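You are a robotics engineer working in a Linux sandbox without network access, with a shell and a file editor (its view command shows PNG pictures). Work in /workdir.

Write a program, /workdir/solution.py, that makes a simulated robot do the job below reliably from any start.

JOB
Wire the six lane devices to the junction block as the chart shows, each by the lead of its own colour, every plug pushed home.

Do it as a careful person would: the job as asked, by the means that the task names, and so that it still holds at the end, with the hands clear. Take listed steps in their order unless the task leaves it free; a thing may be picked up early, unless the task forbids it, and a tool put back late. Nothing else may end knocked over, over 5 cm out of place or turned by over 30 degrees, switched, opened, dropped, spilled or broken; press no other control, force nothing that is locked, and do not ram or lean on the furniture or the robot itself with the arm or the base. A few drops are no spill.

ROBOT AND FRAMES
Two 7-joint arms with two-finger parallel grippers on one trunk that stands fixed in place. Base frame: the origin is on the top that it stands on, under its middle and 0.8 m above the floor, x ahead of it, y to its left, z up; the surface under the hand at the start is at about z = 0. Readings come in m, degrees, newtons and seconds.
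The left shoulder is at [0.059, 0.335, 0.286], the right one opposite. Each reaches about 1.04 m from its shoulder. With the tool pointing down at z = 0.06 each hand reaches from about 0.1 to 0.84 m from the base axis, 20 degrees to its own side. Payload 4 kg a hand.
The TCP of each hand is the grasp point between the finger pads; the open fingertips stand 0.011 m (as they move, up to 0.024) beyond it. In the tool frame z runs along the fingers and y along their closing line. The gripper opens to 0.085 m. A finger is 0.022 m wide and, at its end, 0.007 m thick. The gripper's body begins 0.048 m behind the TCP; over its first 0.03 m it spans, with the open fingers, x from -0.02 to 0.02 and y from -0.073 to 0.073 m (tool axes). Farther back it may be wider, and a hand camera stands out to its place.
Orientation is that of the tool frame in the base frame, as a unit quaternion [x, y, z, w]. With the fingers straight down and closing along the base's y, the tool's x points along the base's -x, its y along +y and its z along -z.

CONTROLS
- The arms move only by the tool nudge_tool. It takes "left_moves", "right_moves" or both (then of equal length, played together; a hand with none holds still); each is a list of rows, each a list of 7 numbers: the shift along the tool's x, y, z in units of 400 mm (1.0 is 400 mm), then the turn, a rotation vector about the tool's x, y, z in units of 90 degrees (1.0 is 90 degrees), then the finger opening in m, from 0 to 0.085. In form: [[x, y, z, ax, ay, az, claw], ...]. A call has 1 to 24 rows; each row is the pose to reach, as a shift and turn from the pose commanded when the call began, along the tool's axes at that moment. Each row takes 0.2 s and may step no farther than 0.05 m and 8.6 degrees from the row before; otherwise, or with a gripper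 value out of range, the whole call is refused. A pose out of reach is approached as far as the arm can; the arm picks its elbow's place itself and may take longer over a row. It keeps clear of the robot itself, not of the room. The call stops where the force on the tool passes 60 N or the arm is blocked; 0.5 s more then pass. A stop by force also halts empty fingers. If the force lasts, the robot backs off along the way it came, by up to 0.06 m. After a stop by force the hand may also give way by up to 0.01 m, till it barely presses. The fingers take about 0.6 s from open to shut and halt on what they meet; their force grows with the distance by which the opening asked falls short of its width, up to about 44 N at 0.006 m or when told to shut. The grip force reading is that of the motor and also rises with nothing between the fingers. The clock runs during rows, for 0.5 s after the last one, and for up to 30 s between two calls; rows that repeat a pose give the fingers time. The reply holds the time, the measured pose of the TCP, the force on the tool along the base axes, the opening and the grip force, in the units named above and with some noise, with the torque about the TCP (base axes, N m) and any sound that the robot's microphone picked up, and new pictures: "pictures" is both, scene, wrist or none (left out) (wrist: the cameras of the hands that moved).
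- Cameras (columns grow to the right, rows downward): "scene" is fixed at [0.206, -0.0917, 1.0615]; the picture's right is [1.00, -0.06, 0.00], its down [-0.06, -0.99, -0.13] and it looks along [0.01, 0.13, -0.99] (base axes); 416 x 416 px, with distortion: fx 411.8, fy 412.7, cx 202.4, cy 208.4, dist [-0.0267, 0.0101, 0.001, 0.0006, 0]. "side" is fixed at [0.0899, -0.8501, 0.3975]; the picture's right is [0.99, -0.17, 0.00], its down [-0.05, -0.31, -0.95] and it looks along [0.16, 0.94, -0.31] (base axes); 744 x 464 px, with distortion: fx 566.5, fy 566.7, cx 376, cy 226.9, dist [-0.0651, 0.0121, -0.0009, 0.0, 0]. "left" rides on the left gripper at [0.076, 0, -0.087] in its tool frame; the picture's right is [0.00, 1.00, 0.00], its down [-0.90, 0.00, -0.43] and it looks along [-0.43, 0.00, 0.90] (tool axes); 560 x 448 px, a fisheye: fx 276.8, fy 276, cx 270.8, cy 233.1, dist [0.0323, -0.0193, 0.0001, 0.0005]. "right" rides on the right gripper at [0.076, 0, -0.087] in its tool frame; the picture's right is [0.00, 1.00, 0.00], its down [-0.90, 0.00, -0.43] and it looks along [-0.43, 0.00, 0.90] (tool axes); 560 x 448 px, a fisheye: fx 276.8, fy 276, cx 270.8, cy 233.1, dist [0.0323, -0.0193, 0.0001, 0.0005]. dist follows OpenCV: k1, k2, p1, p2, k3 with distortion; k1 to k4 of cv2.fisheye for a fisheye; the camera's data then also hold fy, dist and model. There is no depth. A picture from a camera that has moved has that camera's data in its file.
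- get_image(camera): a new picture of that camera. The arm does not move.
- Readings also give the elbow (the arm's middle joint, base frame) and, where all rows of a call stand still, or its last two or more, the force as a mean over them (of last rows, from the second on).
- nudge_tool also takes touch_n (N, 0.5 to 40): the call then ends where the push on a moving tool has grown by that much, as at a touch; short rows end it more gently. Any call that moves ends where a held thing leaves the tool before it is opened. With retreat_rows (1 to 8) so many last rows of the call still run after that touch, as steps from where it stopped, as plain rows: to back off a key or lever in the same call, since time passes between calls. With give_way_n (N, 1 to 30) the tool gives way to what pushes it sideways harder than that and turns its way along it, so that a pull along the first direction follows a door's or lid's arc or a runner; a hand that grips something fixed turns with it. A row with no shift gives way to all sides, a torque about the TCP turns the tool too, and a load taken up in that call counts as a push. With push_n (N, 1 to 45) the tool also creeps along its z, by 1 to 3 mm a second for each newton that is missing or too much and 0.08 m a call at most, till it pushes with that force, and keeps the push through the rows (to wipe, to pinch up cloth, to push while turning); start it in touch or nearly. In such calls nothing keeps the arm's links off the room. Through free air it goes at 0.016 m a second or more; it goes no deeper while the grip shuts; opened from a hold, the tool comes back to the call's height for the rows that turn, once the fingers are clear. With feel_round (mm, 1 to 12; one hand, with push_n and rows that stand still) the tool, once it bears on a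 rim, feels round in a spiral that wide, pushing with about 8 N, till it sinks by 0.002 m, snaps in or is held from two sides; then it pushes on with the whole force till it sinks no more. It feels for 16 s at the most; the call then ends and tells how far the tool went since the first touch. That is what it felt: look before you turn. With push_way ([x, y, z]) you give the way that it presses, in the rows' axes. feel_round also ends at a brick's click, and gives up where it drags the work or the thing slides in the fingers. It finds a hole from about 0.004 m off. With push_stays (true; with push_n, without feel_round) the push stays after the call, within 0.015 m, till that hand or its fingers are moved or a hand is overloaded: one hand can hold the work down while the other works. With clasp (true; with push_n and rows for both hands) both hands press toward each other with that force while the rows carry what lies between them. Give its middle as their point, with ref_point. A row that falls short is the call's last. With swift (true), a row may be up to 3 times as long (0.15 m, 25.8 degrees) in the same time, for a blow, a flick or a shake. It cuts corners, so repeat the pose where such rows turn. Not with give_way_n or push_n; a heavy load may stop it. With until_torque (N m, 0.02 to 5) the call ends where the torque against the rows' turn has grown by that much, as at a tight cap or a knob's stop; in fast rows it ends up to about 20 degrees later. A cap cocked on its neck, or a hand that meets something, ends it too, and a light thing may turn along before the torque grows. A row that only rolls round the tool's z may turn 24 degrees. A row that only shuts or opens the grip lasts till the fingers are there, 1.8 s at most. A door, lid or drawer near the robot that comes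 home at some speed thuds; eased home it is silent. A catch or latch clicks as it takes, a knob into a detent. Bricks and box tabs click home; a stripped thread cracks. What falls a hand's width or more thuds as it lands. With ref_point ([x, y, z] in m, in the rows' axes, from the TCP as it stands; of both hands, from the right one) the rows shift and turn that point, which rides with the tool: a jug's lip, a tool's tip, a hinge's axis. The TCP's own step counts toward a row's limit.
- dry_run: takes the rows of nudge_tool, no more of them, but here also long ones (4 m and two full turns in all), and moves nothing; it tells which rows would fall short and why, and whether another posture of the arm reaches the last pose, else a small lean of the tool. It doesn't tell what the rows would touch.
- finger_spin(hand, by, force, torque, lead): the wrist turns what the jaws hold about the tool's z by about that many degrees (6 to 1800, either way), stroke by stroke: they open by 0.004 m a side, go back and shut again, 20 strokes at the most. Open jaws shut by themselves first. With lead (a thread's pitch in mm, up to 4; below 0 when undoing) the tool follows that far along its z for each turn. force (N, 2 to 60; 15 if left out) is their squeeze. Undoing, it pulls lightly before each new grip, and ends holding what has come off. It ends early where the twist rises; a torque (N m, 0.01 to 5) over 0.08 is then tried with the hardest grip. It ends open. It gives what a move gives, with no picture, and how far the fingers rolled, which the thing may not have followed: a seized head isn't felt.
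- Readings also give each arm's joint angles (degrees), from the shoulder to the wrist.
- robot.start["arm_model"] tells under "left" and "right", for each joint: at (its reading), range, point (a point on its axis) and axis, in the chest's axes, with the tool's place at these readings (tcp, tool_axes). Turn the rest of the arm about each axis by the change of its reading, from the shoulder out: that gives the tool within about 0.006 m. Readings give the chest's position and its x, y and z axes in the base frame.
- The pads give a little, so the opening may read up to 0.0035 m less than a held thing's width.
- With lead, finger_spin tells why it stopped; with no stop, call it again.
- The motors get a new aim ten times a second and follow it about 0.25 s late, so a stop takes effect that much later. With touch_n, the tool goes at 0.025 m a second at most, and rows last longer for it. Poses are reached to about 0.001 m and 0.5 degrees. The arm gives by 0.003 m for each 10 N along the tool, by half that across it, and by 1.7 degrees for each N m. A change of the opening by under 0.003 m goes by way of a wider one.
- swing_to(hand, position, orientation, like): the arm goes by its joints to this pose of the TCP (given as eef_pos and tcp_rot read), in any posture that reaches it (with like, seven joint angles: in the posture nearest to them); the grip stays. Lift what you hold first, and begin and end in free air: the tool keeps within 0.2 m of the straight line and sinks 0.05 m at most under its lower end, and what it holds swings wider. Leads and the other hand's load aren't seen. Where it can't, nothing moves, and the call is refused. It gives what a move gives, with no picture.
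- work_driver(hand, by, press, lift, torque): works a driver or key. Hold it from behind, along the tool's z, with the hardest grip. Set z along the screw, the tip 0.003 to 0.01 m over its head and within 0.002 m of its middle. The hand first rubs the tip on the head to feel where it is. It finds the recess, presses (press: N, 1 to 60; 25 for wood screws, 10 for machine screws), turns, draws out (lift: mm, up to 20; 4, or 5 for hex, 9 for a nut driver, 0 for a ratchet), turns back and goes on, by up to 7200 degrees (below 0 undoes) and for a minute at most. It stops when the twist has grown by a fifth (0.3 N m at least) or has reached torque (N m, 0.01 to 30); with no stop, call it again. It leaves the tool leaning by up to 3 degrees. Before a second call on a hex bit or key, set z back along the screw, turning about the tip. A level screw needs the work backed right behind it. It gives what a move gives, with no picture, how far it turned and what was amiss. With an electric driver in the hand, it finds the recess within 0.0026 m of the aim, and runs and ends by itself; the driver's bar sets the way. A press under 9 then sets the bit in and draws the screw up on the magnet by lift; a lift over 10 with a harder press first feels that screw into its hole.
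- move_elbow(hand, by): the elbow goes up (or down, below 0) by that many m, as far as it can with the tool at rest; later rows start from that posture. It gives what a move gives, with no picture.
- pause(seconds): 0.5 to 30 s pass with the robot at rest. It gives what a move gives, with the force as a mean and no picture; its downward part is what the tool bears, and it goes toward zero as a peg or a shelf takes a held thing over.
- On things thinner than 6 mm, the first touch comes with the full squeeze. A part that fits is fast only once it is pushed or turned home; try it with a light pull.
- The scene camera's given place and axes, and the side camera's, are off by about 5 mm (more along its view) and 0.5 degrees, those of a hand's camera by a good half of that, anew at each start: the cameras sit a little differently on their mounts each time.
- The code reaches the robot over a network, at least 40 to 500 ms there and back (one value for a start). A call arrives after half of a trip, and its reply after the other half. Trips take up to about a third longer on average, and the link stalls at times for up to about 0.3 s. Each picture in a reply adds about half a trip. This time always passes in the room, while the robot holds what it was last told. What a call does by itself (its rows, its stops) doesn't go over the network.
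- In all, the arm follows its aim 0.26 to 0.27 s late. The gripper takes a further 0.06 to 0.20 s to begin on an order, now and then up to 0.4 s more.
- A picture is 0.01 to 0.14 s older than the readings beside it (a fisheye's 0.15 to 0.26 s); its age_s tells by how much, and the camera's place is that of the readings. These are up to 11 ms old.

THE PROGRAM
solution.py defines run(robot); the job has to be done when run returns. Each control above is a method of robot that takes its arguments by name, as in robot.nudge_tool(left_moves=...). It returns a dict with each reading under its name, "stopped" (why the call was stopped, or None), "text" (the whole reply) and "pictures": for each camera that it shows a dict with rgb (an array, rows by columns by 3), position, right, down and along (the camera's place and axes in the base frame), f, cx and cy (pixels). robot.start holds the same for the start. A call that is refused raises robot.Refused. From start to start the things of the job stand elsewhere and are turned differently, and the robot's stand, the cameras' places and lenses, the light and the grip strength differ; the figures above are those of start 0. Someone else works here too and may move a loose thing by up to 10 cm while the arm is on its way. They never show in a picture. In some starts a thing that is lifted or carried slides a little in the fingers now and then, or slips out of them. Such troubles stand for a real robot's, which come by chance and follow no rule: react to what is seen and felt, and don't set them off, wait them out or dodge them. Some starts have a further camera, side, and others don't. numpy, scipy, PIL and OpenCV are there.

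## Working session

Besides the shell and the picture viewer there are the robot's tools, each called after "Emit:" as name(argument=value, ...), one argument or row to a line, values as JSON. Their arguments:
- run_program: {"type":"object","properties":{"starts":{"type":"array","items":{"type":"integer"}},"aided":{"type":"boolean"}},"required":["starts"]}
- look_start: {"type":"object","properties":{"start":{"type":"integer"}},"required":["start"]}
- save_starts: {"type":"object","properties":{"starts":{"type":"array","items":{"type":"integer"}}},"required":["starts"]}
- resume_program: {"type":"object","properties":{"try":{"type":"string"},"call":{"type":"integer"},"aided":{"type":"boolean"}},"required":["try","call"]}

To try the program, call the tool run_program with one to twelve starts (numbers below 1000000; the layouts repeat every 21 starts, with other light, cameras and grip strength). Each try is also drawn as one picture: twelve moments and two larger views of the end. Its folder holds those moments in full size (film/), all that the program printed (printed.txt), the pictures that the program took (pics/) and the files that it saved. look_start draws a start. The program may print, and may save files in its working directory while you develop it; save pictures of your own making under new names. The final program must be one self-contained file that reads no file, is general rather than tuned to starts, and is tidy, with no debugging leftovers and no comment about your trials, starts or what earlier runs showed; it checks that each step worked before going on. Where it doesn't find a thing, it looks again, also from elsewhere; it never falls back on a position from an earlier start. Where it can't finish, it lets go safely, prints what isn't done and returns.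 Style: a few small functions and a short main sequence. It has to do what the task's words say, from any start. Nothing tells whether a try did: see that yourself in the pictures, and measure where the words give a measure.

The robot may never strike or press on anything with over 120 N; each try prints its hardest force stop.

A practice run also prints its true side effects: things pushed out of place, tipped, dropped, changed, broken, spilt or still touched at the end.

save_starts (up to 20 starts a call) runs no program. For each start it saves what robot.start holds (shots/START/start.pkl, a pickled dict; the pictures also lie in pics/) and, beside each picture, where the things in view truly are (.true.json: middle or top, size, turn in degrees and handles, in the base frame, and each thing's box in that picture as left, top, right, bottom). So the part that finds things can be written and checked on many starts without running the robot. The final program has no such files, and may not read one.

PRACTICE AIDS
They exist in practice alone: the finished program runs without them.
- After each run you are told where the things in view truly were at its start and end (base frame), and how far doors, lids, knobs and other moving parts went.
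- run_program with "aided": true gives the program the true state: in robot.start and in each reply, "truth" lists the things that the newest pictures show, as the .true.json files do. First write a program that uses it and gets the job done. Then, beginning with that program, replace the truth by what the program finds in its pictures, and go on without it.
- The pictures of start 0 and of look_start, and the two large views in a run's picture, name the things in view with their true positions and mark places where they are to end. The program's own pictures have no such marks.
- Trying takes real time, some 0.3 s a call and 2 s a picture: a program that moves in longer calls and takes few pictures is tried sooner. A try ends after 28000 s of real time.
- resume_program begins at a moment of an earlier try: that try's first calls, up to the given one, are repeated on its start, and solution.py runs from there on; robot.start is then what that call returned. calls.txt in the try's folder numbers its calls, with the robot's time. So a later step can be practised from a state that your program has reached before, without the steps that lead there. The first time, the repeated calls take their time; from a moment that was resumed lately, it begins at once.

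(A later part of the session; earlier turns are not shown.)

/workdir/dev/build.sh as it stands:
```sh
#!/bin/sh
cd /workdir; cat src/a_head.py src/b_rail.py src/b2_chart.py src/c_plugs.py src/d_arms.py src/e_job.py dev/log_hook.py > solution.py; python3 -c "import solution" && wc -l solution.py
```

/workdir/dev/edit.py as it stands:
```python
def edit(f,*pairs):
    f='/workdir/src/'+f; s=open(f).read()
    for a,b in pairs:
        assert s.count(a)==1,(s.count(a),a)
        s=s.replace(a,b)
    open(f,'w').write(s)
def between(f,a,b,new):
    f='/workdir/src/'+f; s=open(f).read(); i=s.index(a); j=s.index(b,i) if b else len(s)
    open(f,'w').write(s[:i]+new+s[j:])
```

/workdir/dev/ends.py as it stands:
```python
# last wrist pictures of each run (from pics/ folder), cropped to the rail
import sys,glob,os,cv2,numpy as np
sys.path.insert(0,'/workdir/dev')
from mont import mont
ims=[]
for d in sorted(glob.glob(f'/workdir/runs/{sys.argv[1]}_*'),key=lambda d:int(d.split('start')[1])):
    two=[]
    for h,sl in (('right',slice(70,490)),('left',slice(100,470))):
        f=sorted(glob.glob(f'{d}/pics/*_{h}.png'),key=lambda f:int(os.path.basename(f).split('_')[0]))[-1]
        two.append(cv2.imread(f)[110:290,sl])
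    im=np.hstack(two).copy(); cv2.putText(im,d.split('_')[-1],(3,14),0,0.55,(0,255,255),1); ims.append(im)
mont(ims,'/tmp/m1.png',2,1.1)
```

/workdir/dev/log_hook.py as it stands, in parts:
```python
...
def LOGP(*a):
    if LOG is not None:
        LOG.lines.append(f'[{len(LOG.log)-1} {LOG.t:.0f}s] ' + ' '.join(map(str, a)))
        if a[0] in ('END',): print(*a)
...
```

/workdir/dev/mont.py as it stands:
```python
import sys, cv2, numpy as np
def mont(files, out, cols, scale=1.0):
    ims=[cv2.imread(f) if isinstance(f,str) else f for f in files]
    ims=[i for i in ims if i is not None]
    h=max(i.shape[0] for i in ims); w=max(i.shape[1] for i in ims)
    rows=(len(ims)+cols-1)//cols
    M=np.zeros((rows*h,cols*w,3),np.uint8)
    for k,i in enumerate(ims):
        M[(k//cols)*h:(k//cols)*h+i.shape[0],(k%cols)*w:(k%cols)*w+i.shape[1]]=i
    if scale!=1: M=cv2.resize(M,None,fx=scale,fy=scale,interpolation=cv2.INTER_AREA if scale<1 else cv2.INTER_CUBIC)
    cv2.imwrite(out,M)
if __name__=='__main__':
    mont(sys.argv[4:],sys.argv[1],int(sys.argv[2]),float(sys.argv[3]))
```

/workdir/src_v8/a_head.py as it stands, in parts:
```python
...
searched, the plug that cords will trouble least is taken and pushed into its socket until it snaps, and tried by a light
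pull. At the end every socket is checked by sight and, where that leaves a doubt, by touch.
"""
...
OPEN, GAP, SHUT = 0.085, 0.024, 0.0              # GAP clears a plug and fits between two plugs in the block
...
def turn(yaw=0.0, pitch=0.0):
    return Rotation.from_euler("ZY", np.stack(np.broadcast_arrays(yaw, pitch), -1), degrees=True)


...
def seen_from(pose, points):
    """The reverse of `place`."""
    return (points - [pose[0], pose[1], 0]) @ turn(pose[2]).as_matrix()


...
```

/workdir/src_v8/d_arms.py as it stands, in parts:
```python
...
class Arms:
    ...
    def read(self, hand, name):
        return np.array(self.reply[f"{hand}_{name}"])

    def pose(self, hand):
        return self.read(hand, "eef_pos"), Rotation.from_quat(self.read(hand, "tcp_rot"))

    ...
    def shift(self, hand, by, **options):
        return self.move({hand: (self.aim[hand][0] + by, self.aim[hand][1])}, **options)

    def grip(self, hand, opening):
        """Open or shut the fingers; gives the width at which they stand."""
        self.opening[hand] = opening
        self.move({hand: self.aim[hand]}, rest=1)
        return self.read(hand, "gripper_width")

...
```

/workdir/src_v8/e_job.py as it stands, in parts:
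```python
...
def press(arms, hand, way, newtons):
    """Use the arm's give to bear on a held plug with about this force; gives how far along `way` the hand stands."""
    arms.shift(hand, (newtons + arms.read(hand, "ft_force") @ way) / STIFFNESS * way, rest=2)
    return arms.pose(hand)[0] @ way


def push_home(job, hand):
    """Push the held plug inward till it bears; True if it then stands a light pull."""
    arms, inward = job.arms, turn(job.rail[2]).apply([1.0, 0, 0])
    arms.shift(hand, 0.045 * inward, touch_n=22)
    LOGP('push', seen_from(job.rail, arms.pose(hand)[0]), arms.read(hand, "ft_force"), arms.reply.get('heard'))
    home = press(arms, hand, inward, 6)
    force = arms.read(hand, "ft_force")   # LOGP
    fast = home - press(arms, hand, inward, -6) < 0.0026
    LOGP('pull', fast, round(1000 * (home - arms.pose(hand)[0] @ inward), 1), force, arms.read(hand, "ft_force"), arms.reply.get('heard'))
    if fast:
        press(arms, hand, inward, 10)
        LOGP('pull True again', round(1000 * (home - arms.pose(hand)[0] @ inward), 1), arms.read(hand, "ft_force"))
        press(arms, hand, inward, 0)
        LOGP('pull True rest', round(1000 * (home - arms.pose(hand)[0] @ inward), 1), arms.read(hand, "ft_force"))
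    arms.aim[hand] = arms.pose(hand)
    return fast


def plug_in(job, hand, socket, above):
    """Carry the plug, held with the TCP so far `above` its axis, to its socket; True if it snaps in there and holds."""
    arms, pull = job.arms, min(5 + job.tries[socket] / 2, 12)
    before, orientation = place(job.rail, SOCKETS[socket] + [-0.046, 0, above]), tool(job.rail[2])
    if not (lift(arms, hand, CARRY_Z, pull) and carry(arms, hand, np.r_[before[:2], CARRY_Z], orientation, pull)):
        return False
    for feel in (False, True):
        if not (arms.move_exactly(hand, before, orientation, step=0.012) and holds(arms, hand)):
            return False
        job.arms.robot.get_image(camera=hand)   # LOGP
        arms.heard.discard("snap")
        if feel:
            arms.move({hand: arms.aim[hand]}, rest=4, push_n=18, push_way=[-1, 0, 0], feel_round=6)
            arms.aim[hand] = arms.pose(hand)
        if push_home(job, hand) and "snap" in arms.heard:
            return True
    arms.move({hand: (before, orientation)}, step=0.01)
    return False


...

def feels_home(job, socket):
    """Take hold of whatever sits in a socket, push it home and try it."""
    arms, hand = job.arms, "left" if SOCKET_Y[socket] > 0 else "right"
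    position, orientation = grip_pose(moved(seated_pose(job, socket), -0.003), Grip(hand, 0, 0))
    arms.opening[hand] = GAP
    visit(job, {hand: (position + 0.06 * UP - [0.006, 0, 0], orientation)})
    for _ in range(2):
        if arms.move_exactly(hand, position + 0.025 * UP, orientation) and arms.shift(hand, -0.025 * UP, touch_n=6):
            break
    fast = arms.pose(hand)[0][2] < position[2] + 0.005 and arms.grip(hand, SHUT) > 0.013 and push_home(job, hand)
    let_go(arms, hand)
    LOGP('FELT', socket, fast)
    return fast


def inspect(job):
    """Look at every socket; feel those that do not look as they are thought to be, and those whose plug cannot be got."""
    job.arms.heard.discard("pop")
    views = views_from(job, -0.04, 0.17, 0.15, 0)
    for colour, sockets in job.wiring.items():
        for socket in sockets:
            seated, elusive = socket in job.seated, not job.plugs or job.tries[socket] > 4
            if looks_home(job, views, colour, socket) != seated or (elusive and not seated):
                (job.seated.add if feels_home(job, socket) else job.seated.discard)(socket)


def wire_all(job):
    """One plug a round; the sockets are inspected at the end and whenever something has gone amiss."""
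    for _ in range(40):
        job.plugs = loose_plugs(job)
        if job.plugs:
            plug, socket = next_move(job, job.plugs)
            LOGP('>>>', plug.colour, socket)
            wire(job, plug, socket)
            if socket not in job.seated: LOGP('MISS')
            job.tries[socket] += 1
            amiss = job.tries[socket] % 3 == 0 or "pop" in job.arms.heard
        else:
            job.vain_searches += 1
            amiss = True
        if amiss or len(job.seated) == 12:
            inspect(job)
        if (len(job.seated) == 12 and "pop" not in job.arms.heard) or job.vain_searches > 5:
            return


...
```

```bash
cd /workdir && python3 - <<'E'
import sys; sys.path.insert(0,'dev')
from edit import edit, between
between('e_job.py','def push_home','def plug_in','''def push_home(job, hand, test=True):
    """Push the held plug inward till it bears; False if it is tested by a light pull and gives."""
    arms, inward = job.arms, turn(job.rail[2]).apply([1.0, 0, 0])
    start = arms.pose(hand)[0]   # LOGP
    arms.shift(hand, 0.045 * inward, touch_n=22)
    LOGP('push' if test else 'firm', seen_from(job.rail, arms.pose(hand)[0]), arms.read(hand, "ft_force"), arms.reply.get('heard'))
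    fast = not test or press(arms, hand, inward, 6) - press(arms, hand, inward, -6) < 0.0026
    if test: LOGP('pull', fast, arms.read(hand, "ft_force"), arms.reply.get('heard'))
    if fast:
        press(arms, hand, inward, 15)
        LOGP('pull True again', round(1000 * (arms.pose(hand)[0] - start) @ inward, 1), arms.read(hand, "ft_force"))
        press(arms, hand, inward, 0)
        LOGP('pull True rest', round(1000 * (arms.pose(hand)[0] - start) @ inward, 1), arms.read(hand, "ft_force"))
    arms.aim[hand] = arms.pose(hand)
    return fast


''')
edit('e_job.py',
('''def feels_home(job, socket):
    """Take hold of whatever sits in a socket, push it home and try it."""''','''def reseat(job, socket, test=True):
    """Take hold of whatever sits in a socket and push it home; True if a plug is there and stays."""'''),
("arms.grip(hand, SHUT) > 0.013 and push_home(job, hand)\n","arms.grip(hand, SHUT) > 0.013 and push_home(job, hand, test)\n"),
("    LOGP('FELT', socket, fast)\n","    LOGP('FELT' if test or not fast else 'firmed', socket, fast, test)\n"),
("job.seated.add if feels_home(job, socket)","job.seated.add if reseat(job, socket)"),
('''        if amiss or len(job.seated) == 12:
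''','''        if len(job.seated) == 12:   # a cord can draw its plug a little way out, unheard and unseen
            for socket in range(12):
                reseat(job, socket, test=False)
        if amiss or len(job.seated) == 12:
'''))
edit('a_head.py',("pull. At the end every socket is checked by sight and, where that leaves a doubt, by touch.","pull. At the end every plug is pressed home once more and checked by sight and, where that leaves a doubt, by touch."))
E
sh dev/build.sh; python3 -c "import solution"; cat dev/tr.sh
```

```text
1046 solution.py
#!/bin/sh
# compact trace: only what is unusual
for r in "$@"; do echo "== $r"; python3 - "$r" <<'P'
import sys,re,os
T=open(f'/workdir/runs/{sys.argv[1]}/trace.txt').read().split('\n'); out=[]; dry=0
for k,l in enumerate(T):
    nxt=T[k+1] if k+1<len(T) else ''
    if 'DRY' in l: dry+=1; continue
    if any(s in l for s in (' costs ','pull True',' hover [(',' survey ',"{'yellow",' rail ',' straight ')) or (' plugs ' in l and not os.environ.get('PLUGS')): continue
    if ' push ' in l and 'snap' in l: continue
    if 'STOP' in l and ' push ' in nxt: continue
    if ' grip ' in l and 'lean=0, flip=0' in l: continue
    if 'home?' in l and not os.environ.get('HOME_'): continue
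    m=re.search(r' down \[(.*?)\]',l)
    if m and float(m[1].split()[2])<0.0025: continue
    m=re.search(r' pick \[(.*?)\] (\S+)',l)
    if m and abs(float(m[2])-0.016)<0.001 and max(abs(float(x)) for x in m[1].split())<0.004: continue
    if 'entry [0. 0.] 0.024 behind 0 ' in l and 'lean=0, flip=0' in l: continue
    l=re.sub(r'stopped in row \d+ |; the commanded pose.*|Grip\(hand=\S+ lean=0, flip=0\)|behind 0 ','',l).replace('the force on the tool changed by as much as was asked','touch')
    l=re.sub(r'^\[(\d+) \d+s\]',r'\1',l)[:200]
    if dry: l+=f' (dry {dry})'; dry=0
    if '>>>' in l or not out: out.append(l)
    else: out[-1]+=' | '+l
print('\n'.join(o for o in out if '|' in o))
P
done
```

Emit:
run_program(
  starts=[252,253,254,255,257,258,268,269,272,275,278,299],
)

```text
start 252: the program ran to its end; ended at 1026 s after 439 calls; force stops 0; side effects: none; picture: runs/026_start252/film.png
truly, at the start (base frame, m): yellow lead middle [0.143, 0.175, 0.003]; yellow plug middle [0.271, 0.19, 0.008], turned -101.0 degrees; yellow plug middle [0.255, 0.111, 0.008], turned -101.0 degrees; blue lead middle [0.227, 0.327, 0.003]; blue plug middle [0.355, 0.316, 0.008], turned -113.0 degrees; blue plug middle [0.323, 0.242, 0.008], turned -113.0 degrees; red lead middle [0.223, 0.1, 0.004]; red plug middle [0.35, 0.078, 0.008], turned -118.0 degrees; red plug middle [0.312, 0.008, 0.008], turned -118.0 degrees; white lead middle [0.143, -0.22, 0.004]; white plug middle [0.275, -0.192, 0.008], turned -97.0 degrees; white plug middle [0.251, -0.285, 0.008], turned -96.0 degrees; green lead middle [0.166, -0.119, 0.003]; green plug middle [0.275, -0.052, 0.008], turned -76.0 degrees; green plug middle [0.295, -0.13, 0.008], turned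 -75.0 degrees; black lead middle [0.224, -0.294, 0.003]
truly, at the end (base frame, m): yellow lead middle [0.279, 0.14, 0.014]; yellow plug middle [0.383, 0.27, 0.03], turned -90.0 degrees; yellow plug middle [0.383, 0.011, 0.03], turned -90.0 degrees; blue lead middle [0.278, 0.074, 0.02]; blue plug middle [0.383, 0.2, 0.03], turned -90.0 degrees; blue plug middle [0.382, -0.056, 0.03], turned -93.0 degrees; red lead middle [0.262, 0.09, 0.013]; red plug middle [0.383, 0.13, 0.03], turned -90.0 degrees; red plug middle [0.383, 0.046, 0.03], turned -92.0 degrees; white lead middle [0.296, -0.147, 0.021]; white plug middle [0.382, -0.022, 0.029], turned -92.0 degrees; white plug middle [0.383, -0.21, 0.03], turned -90.0 degrees; green lead middle [0.27, -0.189, 0.012]; green plug middle [0.383, -0.125, 0.03], turned -90.0 degrees; green plug middle [0.383, -0.28, 0.03], turned -90.0 degrees; black lead middle [0.289, -0.201, 0.014]
END 12 13
All six leads are wired as the chart shows.
real time 1241 cpu 170

start 253: the program ran to its end; ended at 698 s after 388 calls; force stops 0; side effects: none; picture: runs/026_start253/film.png
truly, at the start (base frame, m): yellow lead middle [0.23, 0.188, 0.003]; yellow plug middle [0.348, 0.238, 0.008], turned -85.0 degrees; yellow plug middle [0.355, 0.158, 0.008], turned -85.0 degrees; blue lead middle [0.28, 0.338, 0.003]; blue plug middle [0.405, 0.366, 0.008], turned -96.0 degrees; blue plug middle [0.397, 0.286, 0.008], turned -96.0 degrees; red lead middle [0.209, 0.077, 0.003]; red plug middle [0.335, 0.102, 0.008], turned -97.0 degrees; red plug middle [0.325, 0.023, 0.008], turned -97.0 degrees; white lead middle [0.2, -0.216, 0.003]; white plug middle [0.307, -0.145, 0.008], turned -74.0 degrees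; white plug middle [0.328, -0.222, 0.008], turned -74.0 degrees; green lead middle [0.286, -0.082, 0.003]; green plug middle [0.408, -0.04, 0.008], turned -89.0 degrees; green plug middle [0.409, -0.12, 0.008], turned -89.0 degrees; black lead middle [0.243, -0.407, 0.003]
truly, at the end (base frame, m): yellow lead middle [0.33, 0.193, 0.014]; yellow plug middle [0.433, 0.32, 0.03], turned -90.0 degrees; yellow plug middle [0.433, 0.061, 0.03], turned -92.0 degrees; blue lead middle [0.328, 0.121, 0.018]; blue plug middle [0.433, 0.25, 0.03], turned -89.0 degrees; blue plug middle [0.433, -0.007, 0.03], turned -90.0 degrees; red lead middle [0.312, 0.135, 0.013]; red plug middle [0.433, 0.18, 0.03], turned -90.0 degrees; red plug middle [0.433, 0.095, 0.03], turned -90.0 degrees; white lead middle [0.321, -0.085, 0.014]; white plug middle [0.433, 0.027, 0.03], turned -90.0 degrees; white plug middle [0.432, -0.16, 0.029], turned -90.0 degrees; green lead middle [0.321, -0.128, 0.014]; green plug middle [0.433, -0.075, 0.03], turned -90.0 degrees; green plug middle [0.433, -0.23, 0.03], turned -90.0 degrees; black lead middle [0.329, -0.171, 0.017]
END 12 12
All six leads are wired as the chart shows.
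real time 890 cpu 77

start 254: the program ran to its end; ended at 821 s after 443 calls; force stops 0; side effects: none; picture: runs/026_start254/film.png
truly, at the start (base frame, m): yellow lead middle [0.146, 0.186, 0.005]; yellow plug middle [0.276, 0.183, 0.008], turned -108.0 degrees; yellow plug middle [0.247, 0.109, 0.008], turned -110.0 degrees; blue lead middle [0.156, 0.238, 0.003]; blue plug middle [0.263, 0.307, 0.008], turned -77.0 degrees; blue plug middle [0.286, 0.23, 0.008], turned -74.0 degrees; red lead middle [0.15, -0.019, 0.003]; red plug middle [0.278, -0.021, 0.008], turned -109.0 degrees; red plug middle [0.252, -0.096, 0.008], turned -109.0 degrees; white lead middle [0.109, -0.187, 0.003]; white plug middle [0.236, -0.168, 0.008], turned -99.0 degrees; white plug middle [0.223, -0.246, 0.008], turned -99.0 degrees; green lead middle [0.224, -0.134, 0.006]; green plug middle [0.335, -0.081, 0.008], turned -79.0 degrees; green plug middle [0.35, -0.16, 0.008], turned -79.0 degrees; black lead middle [0.217, -0.349, 0.003]
truly, at the end (base frame, m): yellow lead middle [0.278, 0.14, 0.016]; yellow plug middle [0.383, 0.27, 0.03], turned -90.0 degrees; yellow plug middle [0.383, 0.012, 0.03], turned -92.0 degrees; blue lead middle [0.278, 0.071, 0.019]; blue plug middle [0.383, 0.2, 0.03], turned -90.0 degrees; blue plug middle [0.383, -0.057, 0.03], turned -90.0 degrees; red lead middle [0.263, 0.092, 0.012]; red plug middle [0.383, 0.13, 0.03], turned -90.0 degrees; red plug middle [0.383, 0.045, 0.03], turned -90.0 degrees; white lead middle [0.268, -0.121, 0.011]; white plug middle [0.382, -0.024, 0.03], turned -88.0 degrees; white plug middle [0.383, -0.21, 0.03], turned -90.0 degrees; green lead middle [0.33, -0.134, 0.023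]; green plug middle [0.382, -0.125, 0.029], turned -91.0 degrees; green plug middle [0.383, -0.28, 0.03], turned -91.0 degrees; black lead middle [0.279, -0.221, 0.015]
END 12 14
All six leads are wired as the chart shows.
real time 1063 cpu 96

start 255: the program ran to its end; ended at 784 s after 413 calls; force stops 0; side effects: none; picture: runs/026_start255/film.png
truly, at the start (base frame, m): yellow lead middle [0.166, 0.122, 0.003]; yellow plug middle [0.281, 0.179, 0.008], turned -82.0 degrees; yellow plug middle [0.292, 0.099, 0.008], turned -82.0 degrees; blue lead middle [0.207, 0.362, 0.003]; blue plug middle [0.335, 0.35, 0.008], turned -113.0 degrees; blue plug middle [0.303, 0.277, 0.008], turned -113.0 degrees; red lead middle [0.198, 0.008, 0.003]; red plug middle [0.315, 0.062, 0.008], turned -84.0 degrees; red plug middle [0.324, -0.018, 0.008], turned -84.0 degrees; white lead middle [0.22, -0.259, 0.004]; white plug middle [0.332, -0.184, 0.008], turned -75.0 degrees; white plug middle [0.342, -0.267, 0.009], turned -70.0 degrees; green lead middle [0.199, -0.093, 0.003]; green plug middle [0.324, -0.062, 0.008], turned -94.0 degrees; green plug middle [0.318, -0.141, 0.008], turned -94.0 degrees; black lead middle [0.221, -0.286, 0.005]
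truly, at the end (base frame, m): yellow lead middle [0.279, 0.14, 0.014]; yellow plug middle [0.383, 0.27, 0.03], turned -90.0 degrees; yellow plug middle [0.383, 0.012, 0.03], turned -92.0 degrees; blue lead middle [0.278, 0.067, 0.016]; blue plug middle [0.383, 0.2, 0.029], turned -90.0 degrees; blue plug middle [0.383, -0.057, 0.03], turned -90.0 degrees; red lead middle [0.262, 0.088, 0.012]; red plug middle [0.383, 0.13, 0.029], turned -90.0 degrees; red plug middle [0.383, 0.045, 0.03], turned -90.0 degrees; white lead middle [0.272, -0.137, 0.014]; white plug middle [0.383, -0.023, 0.03], turned -90.0 degrees; white plug middle [0.382, -0.21, 0.029], turned -90.0 degrees; green lead middle [0.269, -0.182, 0.014]; green plug middle [0.383, -0.125, 0.03], turned -90.0 degrees; green plug middle [0.382, -0.28, 0.029], turned -90.0 degrees; black lead middle [0.279, -0.219, 0.016]
END 12 13
All six leads are wired as the chart shows.
real time 989 cpu 86

start 257: the program ran to its end; ended at 825 s after 437 calls; force stops 0; side effects: none; picture: runs/026_start257/film.png
truly, at the start (base frame, m): yellow lead middle [0.171, 0.057, 0.003]; yellow plug middle [0.299, 0.043, 0.008], turned -114.0 degrees; yellow plug middle [0.266, -0.03, 0.008], turned -114.0 degrees; blue lead middle [0.196, 0.189, 0.003]; blue plug middle [0.304, 0.258, 0.008], turned -75.0 degrees; blue plug middle [0.324, 0.181, 0.008], turned -75.0 degrees; red lead middle [0.278, 0.007, 0.007]; red plug middle [0.391, 0.058, 0.008], turned -81.0 degrees; red plug middle [0.403, -0.021, 0.008], turned -81.0 degrees; white lead middle [0.122, -0.188, 0.003]; white plug middle [0.245, -0.151, 0.008], turned -91.0 degrees; white plug middle [0.244, -0.231, 0.008], turned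 -91.0 degrees; green lead middle [0.272, -0.146, 0.003]; green plug middle [0.399, -0.099, 0.008], turned -99.0 degrees; green plug middle [0.387, -0.178, 0.008], turned -99.0 degrees; black lead middle [0.278, -0.302, 0.003]
truly, at the end (base frame, m): yellow lead middle [0.33, 0.083, 0.016]; yellow plug middle [0.433, 0.22, 0.03], turned -90.0 degrees; yellow plug middle [0.433, -0.039, 0.03], turned -90.0 degrees; blue lead middle [0.333, 0.036, 0.018]; blue plug middle [0.433, 0.15, 0.03], turned -90.0 degrees; blue plug middle [0.432, -0.106, 0.03], turned -92.0 degrees; red lead middle [0.315, 0.05, 0.012]; red plug middle [0.433, 0.08, 0.03], turned -90.0 degrees; red plug middle [0.433, -0.005, 0.03], turned -91.0 degrees; white lead middle [0.318, -0.165, 0.012]; white plug middle [0.433, -0.073, 0.03], turned -90.0 degrees; white plug middle [0.433, -0.26, 0.03], turned -90.0 degrees; green lead middle [0.317, -0.268, 0.015]; green plug middle [0.433, -0.175, 0.03], turned -90.0 degrees; green plug middle [0.433, -0.33, 0.03], turned -90.0 degrees; black lead middle [0.329, -0.27, 0.016]
END 12 14
All six leads are wired as the chart shows.
real time 1068 cpu 131

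start 258: the program ran to its end; ended at 704 s after 383 calls; force stops 0; side effects: none; picture: runs/026_start258/film.png
truly, at the start (base frame, m): yellow lead middle [0.142, 0.041, 0.003]; yellow plug middle [0.253, 0.105, 0.008], turned -78.0 degrees; yellow plug middle [0.27, 0.026, 0.008], turned -78.0 degrees; blue lead middle [0.263, 0.196, 0.003]; blue plug middle [0.348, 0.292, 0.008], turned -60.0 degrees; blue plug middle [0.388, 0.222, 0.008], turned -60.0 degrees; red lead middle [0.195, -0.062, 0.003]; red plug middle [0.318, -0.029, 0.008], turned -93.0 degrees; red plug middle [0.315, -0.109, 0.008], turned -94.0 degrees; white lead middle [0.231, -0.228, 0.003]; white plug middle [0.355, -0.195, 0.008], turned -93.0 degrees; white plug middle [0.351, -0.275, 0.008], turned -93.0 degrees; green lead middle [0.227, -0.098, 0.004]; green plug middle [0.352, -0.068, 0.008], turned -95.0 degrees; green plug middle [0.345, -0.148, 0.008], turned -95.0 degrees; black lead middle [0.256, -0.374, 0.003]
truly, at the end (base frame, m): yellow lead middle [0.342, 0.157, 0.014]; yellow plug middle [0.432, 0.27, 0.029], turned -8.0 degrees; yellow plug middle [0.433, 0.011, 0.03], turned -90.0 degrees; blue lead middle [0.328, 0.072, 0.015]; blue plug middle [0.433, 0.2, 0.03], turned -90.0 degrees; blue plug middle [0.433, -0.057, 0.03], turned -90.0 degrees; red lead middle [0.339, 0.032, 0.015]; red plug middle [0.433, 0.13, 0.03], turned -90.0 degrees; red plug middle [0.433, 0.045, 0.03], turned -90.0 degrees; white lead middle [0.318, -0.118, 0.014]; white plug middle [0.433, -0.023, 0.03], turned -90.0 degrees; white plug middle [0.433, -0.21, 0.029], turned -90.0 degrees; green lead middle [0.354, -0.143, 0.019]; green plug middle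 [0.433, -0.125, 0.029], turned -90.0 degrees; green plug middle [0.433, -0.28, 0.03], turned -91.0 degrees; black lead middle [0.329, -0.22, 0.015]
END 12 12
All six leads are wired as the chart shows.
real time 899 cpu 79

start 268: the program ran to its end; ended at 771 s after 406 calls; force stops 0; side effects: none; picture: runs/026_start268/film.png
truly, at the start (base frame, m): yellow lead middle [0.229, 0.061, 0.004]; yellow plug middle [0.346, 0.119, 0.008], turned -85.0 degrees; yellow plug middle [0.353, 0.038, 0.008], turned -81.0 degrees; blue lead middle [0.228, 0.316, 0.003]; blue plug middle [0.356, 0.323, 0.008], turned -105.0 degrees; blue plug middle [0.335, 0.246, 0.008], turned -105.0 degrees; red lead middle [0.313, 0.006, 0.004]; red plug middle [0.423, 0.057, 0.008], turned -88.0 degrees; red plug middle [0.445, -0.021, 0.008], turned -89.0 degrees; white lead middle [0.32, -0.259, 0.003]; white plug middle [0.428, -0.195, 0.008], turned -79.0 degrees; white plug middle [0.451, -0.272, 0.008], turned -78.0 degrees; green lead middle [0.325, -0.016, 0.003]; green plug middle [0.453, 0.015, 0.008], turned -94.0 degrees; green plug middle [0.44, -0.064, 0.008], turned -94.0 degrees; black lead middle [0.314, -0.317, 0.005]
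truly, at the end (base frame, m): yellow lead middle [0.386, 0.129, 0.014]; yellow plug middle [0.483, 0.27, 0.03], turned -90.0 degrees; yellow plug middle [0.483, 0.011, 0.03], turned -90.0 degrees; blue lead middle [0.378, 0.079, 0.016]; blue plug middle [0.483, 0.2, 0.03], turned -90.0 degrees; blue plug middle [0.482, -0.056, 0.03], turned -93.0 degrees; red lead middle [0.408, 0.018, 0.016]; red plug middle [0.483, 0.13, 0.03], turned -90.0 degrees; red plug middle [0.483, 0.044, 0.03], turned -89.0 degrees; white lead middle [0.368, -0.116, 0.012]; white plug middle [0.483, -0.023, 0.03], turned -90.0 degrees; white plug middle [0.482, -0.21, 0.029], turned -90.0 degrees; green lead middle [0.414, -0.155, 0.019]; green plug middle [0.483, -0.126, 0.03], turned -89.0 degrees; green plug middle [0.482, -0.279, 0.03], turned -92.0 degrees; black lead middle [0.379, -0.221, 0.014]
END 12 12
All six leads are wired as the chart shows.
real time 953 cpu 86

start 269: the program ran to its end; ended at 785 s after 413 calls; force stops 0; side effects: none; picture: runs/026_start269/film.png
truly, at the start (base frame, m): yellow lead middle [0.239, 0.089, 0.003]; yellow plug middle [0.355, 0.144, 0.008], turned -83.0 degrees; yellow plug middle [0.365, 0.064, 0.008], turned -83.0 degrees; blue lead middle [0.22, 0.21, 0.003]; blue plug middle [0.32, 0.291, 0.008], turned -69.0 degrees; blue plug middle [0.349, 0.216, 0.008], turned -69.0 degrees; red lead middle [0.276, -0.035, 0.003]; red plug middle [0.397, 0.01, 0.008], turned -87.0 degrees; red plug middle [0.399, -0.07, 0.008], turned -87.0 degrees; white lead middle [0.268, -0.257, 0.003]; white plug middle [0.393, -0.231, 0.008], turned -96.0 degrees; white plug middle [0.385, -0.311, 0.008], turned -96.0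 degrees; green lead middle [0.21, -0.098, 0.004]; green plug middle [0.332, -0.053, 0.008], turned -88.0 degrees; green plug middle [0.333, -0.133, 0.008], turned -89.0 degrees; black lead middle [0.208, -0.301, 0.004]
truly, at the end (base frame, m): yellow lead middle [0.329, 0.086, 0.014]; yellow plug middle [0.433, 0.22, 0.029], turned -90.0 degrees; yellow plug middle [0.433, -0.039, 0.03], turned -90.0 degrees; blue lead middle [0.328, 0.021, 0.016]; blue plug middle [0.433, 0.15, 0.03], turned -90.0 degrees; blue plug middle [0.433, -0.107, 0.03], turned -90.0 degrees; red lead middle [0.312, 0.038, 0.012]; red plug middle [0.433, 0.08, 0.029], turned -90.0 degrees; red plug middle [0.433, -0.005, 0.03], turned -91.0 degrees; white lead middle [0.321, -0.182, 0.011]; white plug middle [0.433, -0.073, 0.03], turned -91.0 degrees; white plug middle [0.432, -0.26, 0.029], turned -90.0 degrees; green lead middle [0.321, -0.227, 0.019]; green plug middle [0.432, -0.175, 0.029], turned -90.0 degrees; green plug middle [0.432, -0.33, 0.029], turned -90.0 degrees; black lead middle [0.329, -0.271, 0.014]
END 12 13
All six leads are wired as the chart shows.
real time 1047 cpu 109

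start 272: the program ran to its end; ended at 784 s after 425 calls; force stops 0; side effects: none; picture: runs/026_start272/film.png
truly, at the start (base frame, m): yellow lead middle [0.279, 0.129, 0.003]; yellow plug middle [0.407, 0.146, 0.008], turned -100.0 degrees; yellow plug middle [0.392, 0.067, 0.008], turned -100.0 degrees; blue lead middle [0.281, 0.289, 0.003]; blue plug middle [0.407, 0.318, 0.008], turned -95.0 degrees; blue plug middle [0.4, 0.238, 0.008], turned -95.0 degrees; red lead middle [0.233, -0.052, 0.003]; red plug middle [0.34, 0.02, 0.008], turned -74.0 degrees; red plug middle [0.362, -0.057, 0.008], turned -74.0 degrees; white lead middle [0.173, -0.228, 0.003]; white plug middle [0.289, -0.175, 0.008], turned -82.0 degrees; white plug middle [0.299, -0.255, 0.008], turned -84.0 degrees; green lead middle [0.258, -0.148, 0.004]; green plug middle [0.377, -0.096, 0.008], turned -89.0 degrees; green plug middle [0.379, -0.176, 0.008], turned -89.0 degrees; black lead middle [0.202, -0.337, 0.003]
truly, at the end (base frame, m): yellow lead middle [0.33, 0.085, 0.013]; yellow plug middle [0.433, 0.22, 0.03], turned -90.0 degrees; yellow plug middle [0.433, -0.039, 0.03], turned -90.0 degrees; blue lead middle [0.328, 0.021, 0.018]; blue plug middle [0.433, 0.15, 0.03], turned -90.0 degrees; blue plug middle [0.433, -0.107, 0.03], turned -91.0 degrees; red lead middle [0.312, 0.036, 0.013]; red plug middle [0.433, 0.08, 0.03], turned -90.0 degrees; red plug middle [0.433, -0.005, 0.03], turned -91.0 degrees; white lead middle [0.318, -0.168, 0.012]; white plug middle [0.433, -0.073, 0.03], turned -90.0 degrees; white plug middle [0.432, -0.26, 0.029], turned -90.0 degrees; green lead middle [0.316, -0.259, 0.012]; green plug middle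 [0.432, -0.175, 0.03], turned -90.0 degrees; green plug middle [0.432, -0.33, 0.03], turned -90.0 degrees; black lead middle [0.329, -0.27, 0.015]
END 12 13
All six leads are wired as the chart shows.
real time 1024 cpu 93

start 275: the program ran to its end; ended at 896 s after 433 calls; force stops 0; side effects: none; picture: runs/026_start275/film.png
truly, at the start (base frame, m): yellow lead middle [0.146, 0.186, 0.005]; yellow plug middle [0.276, 0.183, 0.008], turned -108.0 degrees; yellow plug middle [0.247, 0.109, 0.008], turned -110.0 degrees; blue lead middle [0.156, 0.238, 0.003]; blue plug middle [0.263, 0.307, 0.008], turned -77.0 degrees; blue plug middle [0.286, 0.23, 0.008], turned -74.0 degrees; red lead middle [0.15, -0.019, 0.003]; red plug middle [0.278, -0.021, 0.008], turned -109.0 degrees; red plug middle [0.252, -0.096, 0.008], turned -109.0 degrees; white lead middle [0.109, -0.187, 0.003]; white plug middle [0.236, -0.168, 0.008], turned -99.0 degrees; white plug middle [0.223, -0.246, 0.008], turned -99.0 degrees; green lead middle [0.224, -0.134, 0.006]; green plug middle [0.335, -0.081, 0.008], turned -79.0 degrees; green plug middle [0.35, -0.16, 0.008], turned -79.0 degrees; black lead middle [0.217, -0.349, 0.003]
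truly, at the end (base frame, m): yellow lead middle [0.279, 0.141, 0.013]; yellow plug middle [0.383, 0.27, 0.03], turned -90.0 degrees; yellow plug middle [0.383, 0.012, 0.03], turned -92.0 degrees; blue lead middle [0.278, 0.072, 0.019]; blue plug middle [0.383, 0.2, 0.03], turned -90.0 degrees; blue plug middle [0.383, -0.057, 0.03], turned -91.0 degrees; red lead middle [0.262, 0.089, 0.013]; red plug middle [0.383, 0.13, 0.03], turned -90.0 degrees; red plug middle [0.383, 0.045, 0.03], turned -90.0 degrees; white lead middle [0.268, -0.12, 0.011]; white plug middle [0.383, -0.024, 0.03], turned -88.0 degrees; white plug middle [0.383, -0.21, 0.03], turned -90.0 degrees; green lead middle [0.333, -0.133, 0.024]; green plug middle [0.382, -0.125, 0.029], turned -90.0 degrees; green plug middle [0.383, -0.28, 0.03], turned -91.0 degrees; black lead middle [0.279, -0.22, 0.015]
END 12 15
All six leads are wired as the chart shows.
real time 1075 cpu 105

start 278: the program ran to its end; ended at 925 s after 435 calls; force stops 0; side effects: none; picture: runs/026_start278/film.png
truly, at the start (base frame, m): yellow lead middle [0.171, 0.057, 0.003]; yellow plug middle [0.299, 0.043, 0.008], turned -114.0 degrees; yellow plug middle [0.266, -0.03, 0.008], turned -114.0 degrees; blue lead middle [0.196, 0.189, 0.003]; blue plug middle [0.304, 0.258, 0.008], turned -75.0 degrees; blue plug middle [0.324, 0.181, 0.008], turned -75.0 degrees; red lead middle [0.278, 0.007, 0.007]; red plug middle [0.391, 0.058, 0.008], turned -81.0 degrees; red plug middle [0.403, -0.021, 0.008], turned -81.0 degrees; white lead middle [0.122, -0.188, 0.003]; white plug middle [0.245, -0.151, 0.008], turned -91.0 degrees; white plug middle [0.244, -0.231, 0.008], turned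 -91.0 degrees; green lead middle [0.272, -0.146, 0.003]; green plug middle [0.399, -0.099, 0.008], turned -99.0 degrees; green plug middle [0.387, -0.178, 0.008], turned -99.0 degrees; black lead middle [0.278, -0.302, 0.003]
truly, at the end (base frame, m): yellow lead middle [0.33, 0.082, 0.016]; yellow plug middle [0.433, 0.22, 0.03], turned -90.0 degrees; yellow plug middle [0.433, -0.039, 0.03], turned -90.0 degrees; blue lead middle [0.333, 0.035, 0.018]; blue plug middle [0.433, 0.15, 0.03], turned -90.0 degrees; blue plug middle [0.433, -0.107, 0.03], turned -90.0 degrees; red lead middle [0.316, 0.053, 0.012]; red plug middle [0.433, 0.08, 0.03], turned -90.0 degrees; red plug middle [0.432, -0.004, 0.03], turned -92.0 degrees; white lead middle [0.341, -0.176, 0.016]; white plug middle [0.432, -0.26, 0.03], turned -90.0 degrees; white plug middle [0.433, -0.073, 0.03], turned -90.0 degrees; green lead middle [0.317, -0.263, 0.013]; green plug middle [0.433, -0.175, 0.03], turned -90.0 degrees; green plug middle [0.433, -0.33, 0.03], turned -90.0 degrees; black lead middle [0.329, -0.27, 0.018]
END 12 13
All six leads are wired as the chart shows.
real time 1137 cpu 122

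start 299: the program ran to its end; ended at 825 s after 424 calls; force stops 0; side effects: none; picture: runs/026_start299/film.png
truly, at the start (base frame, m): yellow lead middle [0.171, 0.057, 0.003]; yellow plug middle [0.299, 0.043, 0.008], turned -114.0 degrees; yellow plug middle [0.266, -0.03, 0.008], turned -114.0 degrees; blue lead middle [0.196, 0.189, 0.003]; blue plug middle [0.304, 0.258, 0.008], turned -75.0 degrees; blue plug middle [0.324, 0.181, 0.008], turned -75.0 degrees; red lead middle [0.278, 0.007, 0.007]; red plug middle [0.391, 0.058, 0.008], turned -81.0 degrees; red plug middle [0.403, -0.021, 0.008], turned -81.0 degrees; white lead middle [0.122, -0.188, 0.003]; white plug middle [0.245, -0.151, 0.008], turned -91.0 degrees; white plug middle [0.244, -0.231, 0.008], turned -91.0 degrees; green lead middle [0.272, -0.146, 0.003]; green plug middle [0.399, -0.099, 0.008], turned -99.0 degrees; green plug middle [0.387, -0.178, 0.008], turned -99.0 degrees; black lead middle [0.278, -0.302, 0.003]
truly, at the end (base frame, m): yellow lead middle [0.329, 0.09, 0.016]; yellow plug middle [0.433, 0.22, 0.03], turned -90.0 degrees; yellow plug middle [0.433, -0.039, 0.03], turned -91.0 degrees; blue lead middle [0.328, 0.021, 0.017]; blue plug middle [0.433, 0.15, 0.03], turned -90.0 degrees; blue plug middle [0.433, -0.107, 0.03], turned -90.0 degrees; red lead middle [0.314, 0.041, 0.012]; red plug middle [0.433, 0.08, 0.029], turned -90.0 degrees; red plug middle [0.433, -0.005, 0.03], turned -90.0 degrees; white lead middle [0.318, -0.164, 0.012]; white plug middle [0.433, -0.073, 0.03], turned -91.0 degrees; white plug middle [0.432, -0.26, 0.029], turned -90.0 degrees; green lead middle [0.317, -0.266, 0.014]; green plug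 middle [0.433, -0.175, 0.03], turned -90.0 degrees; green plug middle [0.432, -0.33, 0.029], turned -90.0 degrees; black lead middle [0.329, -0.274, 0.018]
END 12 14
All six leads are wired as the chart shows.
real time 1064 cpu 120
```

```bash
cd /workdir && python3 dev/ends.py 026; sh dev/tr.sh $(ls runs | grep ^026) | sed -E 's/\| [0-9]+ firm \[[^|]*//g; s/\| [0-9]+ firmed [0-9]+ True False //g' | grep -E '^==|MISS|STOP|FELT|HEARD|push' | sed -E 's/(\| [0-9]+ STOP \((left|right) hand\): touch ){8,}/| (firm touches) /' | cut -c1-420; echo; cat runs/026_*/trace.txt | grep -c firmed; cat runs/026_*/trace.txt | grep -E 'FELT|pop'; cat runs/026_*/trace.txt | grep -E ' firm \[' | python3 -c "
import sys,re,numpy as np
A=np.array([[float(x) for x in re.search(r'firm \[(.*?)\]',l)[1].split()] for l in sys.stdin]); print(len(A),A[:,0].min(),np.percentile(A[:,0],[10,50,90]),A[:,0].max())"
```

```text
== 026_start252
54 >>> white 9 | 56 grip Grip(hand='right', lean=-12, flip=0) | 59 entry [0. 0.] 0.024 Grip(hand='right', lean=-12, flip=0) | 64 lay down [ 0.322  -0.4075  0.0322] 0.0 | 69 MISS
258 >>> yellow 0 | 263 entry [0.043 0.014] 0.0  | 293 FELT 8 False True
296 >>> green 8 | 301 entry [-0.02  0.  ] 0.024  | (firm touches) | 439 END 12 13 | 
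== 026_start253
248 >>> blue 1 | 253 entry [-0.048 -0.   ] 0.024  | 257 STOP (left hand): touch | 258 pick [-0.0027 -0.0044  0.0006] 0.0162 [-3.  -0.2  0.6] | (firm touches) | 388 END 12 12 | 
== 026_start254
10 >>> white 9 | 12 grip Grip(hand='right', lean=-24, flip=0) | 15 entry [0. 0.] 0.024 Grip(hand='right', lean=-24, flip=0) | 19 lay down [ 0.3183 -0.2318  0.0324] 0.0 | 22 STOP (right hand): touch | 24 MISS
48 >>> green 8 | 63 push [-0.0238 -0.0853  0.0507] [-0.5 -1.5  3.9] None | 65 pull False [ 0.6 -0.3  0.5] None | 69 push [-0.0156 -0.0854  0.0516] [-2.1 -0.1  0. ] None
261 >>> blue 1 | 263 grip Grip(hand='left', lean=24, flip=0) | 266 entry [0. 0.] 0.024 Grip(hand='left', lean=24, flip=0) | 271 lay down [0.2929 0.0883 0.0324] 0.0 | 276 MISS
299 >>> blue 1 | (firm touches) | 443 END 12 14 | 
== 026_start255
167 >>> black 11 | 169 grip Grip(hand='right', lean=-12, flip=0) | 172 entry [0. 0.] 0.024 Grip(hand='right', lean=-12, flip=0) | 177 lay down [ 0.3225 -0.4083  0.0322] 0.0 | 182 MISS
228 >>> blue 6 | 238 STOP (left hand): touch
272 >>> yellow 0 | 277 entry [0.043 0.021] 0.0  | (firm touches) | 413 END 12 13 | 
== 026_start257
10 >>> white 9 | 15 entry [ 0.016 -0.   ] 0.024  | 19 lay down [ 0.3112 -0.2183  0.031 ] 0.0 | 24 MISS
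136 >>> red 2 | 141 entry [-0.02  0.  ] 0.024  | 144 STOP (left hand): touch
209 >>> white 9 | 211 grip Grip(hand='right', lean=-12, flip=0) | 214 entry [0. 0.] 0.024 Grip(hand='right', lean=-12, flip=0) | 219 lay down [ 0.3478 -0.2503  0.0322] 0.0 | 222 STOP (right hand): touch | 224 MISS
297 >>> blue 1 | (firm touches) | 437 END 12 14 | 
== 026_start258
246 >>> black 11 | 251 entry [-0.004 -0.   ] 0.024  | (firm touches) | 383 END 12 12 | 
== 026_start268
258 >>> blue 1 | (firm touches) | 398 push [-0.0202 -0.0509  0.0513] [-1.6 -2.1  1. ] None | 404 FELT 7 True True | 406 END 12 12 | 
== 026_start269
211 >>> green 8 | 216 entry [-0.093 -0.037] 0.024 behind 0.106  | 219 pick [-0.0008  0.0003  0.0011] 0.0026 [-0.6 -1.4  4. ] | 219 lay down [ 0.1259 -0.0834  0.031 ] 0.10600000000000001 | 222 STOP (right hand): touch | 227 MISS
276 >>> blue 1 | (firm touches) | 413 END 12 13 | 
== 026_start272
252 >>> blue 1 | 257 entry [0.043 0.021] 0.0  | 268 push [-0.0107  0.24    0.0521] [-16.9   0.8   4.9] None | 276 push [-0.0108  0.2408  0.0523] [-2.  -0.8 -0.1] None | 278 pull False [ 0.   1.  -0.2] None | 279 lay down [0.3675 0.1336 0.031 ] 0.0 | 284 MISS
285 >>> blue 1 | 290 entry [0.028 0.   ] 0.024  | (firm touches) | 425 END 12 13 | 
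== 026_start275
10 >>> white 9 | 12 grip Grip(hand='right', lean=-24, flip=0) | 15 entry [0. 0.] 0.024 Grip(hand='right', lean=-24, flip=0) | 19 lay down [ 0.3178 -0.2321  0.0324] 0.0 | 24 MISS
222 >>> blue 6 | 224 grip Grip(hand='left', lean=-12, flip=0) | 227 entry [-0.012 -0.   ] 0.024 Grip(hand='left', lean=-12, flip=0) | 232 lay down [0.3059 0.0879 0.0322] 0.0 | 237 MISS
259 >>> blue 1 | 261 grip Grip(hand='left', lean=-12, flip=0) | 264 entry [0. 0.] 0.024 Grip(hand='left', lean=-12, flip=0) | 269 lay down [0.3224 0.4079 0.0322] 0.0 | 274 MISS
296 >>> blue 6 | (firm touches) | 433 END 12 15 | 
== 026_start278
10 >>> white 9 | 15 entry [ 0.012 -0.   ] 0.024  | 20 lay down [ 0.3114 -0.2177  0.031 ] 0.0 | 25 MISS
143 >>> red 2 | 147 hover [] [0.0012 0.0002 2.9928] [0.73] | 148 entry [-0.04  0.  ] 0.024  | 152 STOP (left hand): touch | 153 pick [-0.0149  0.0111 -0.0004] 0.0161 [0.7 0.3 1.3]
290 >>> blue 1 | (firm touches) | 435 END 12 13 | 
== 026_start299
10 >>> white 9 | 15 entry [ 0.012 -0.   ] 0.024  | 20 lay down [ 0.3111 -0.2186  0.031 ] 0.0 | 25 MISS
137 >>> red 2 | 142 entry [-0.028 -0.   ] 0.024  | 146 STOP (left hand): touch | 147 pick [-0.0082  0.0032 -0.0007] 0.0161 [-0.2 -0.1 -0.2]
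206 >>> white 9 | 208 grip Grip(hand='right', lean=-12, flip=0) | 211 entry [0. 0.] 0.024 Grip(hand='right', lean=-12, flip=0) | 215 lay down [ 0.3477 -0.2506  0.0322] 0.0 | 220 MISS
289 >>> blue 1 | (firm touches) | 424 END 12 14 | 

144
[293 747s] FELT 8 False True
[404 768s] FELT 7 True True
144 -0.0232 [-0.02207 -0.0207  -0.0193 ] -0.0174
```

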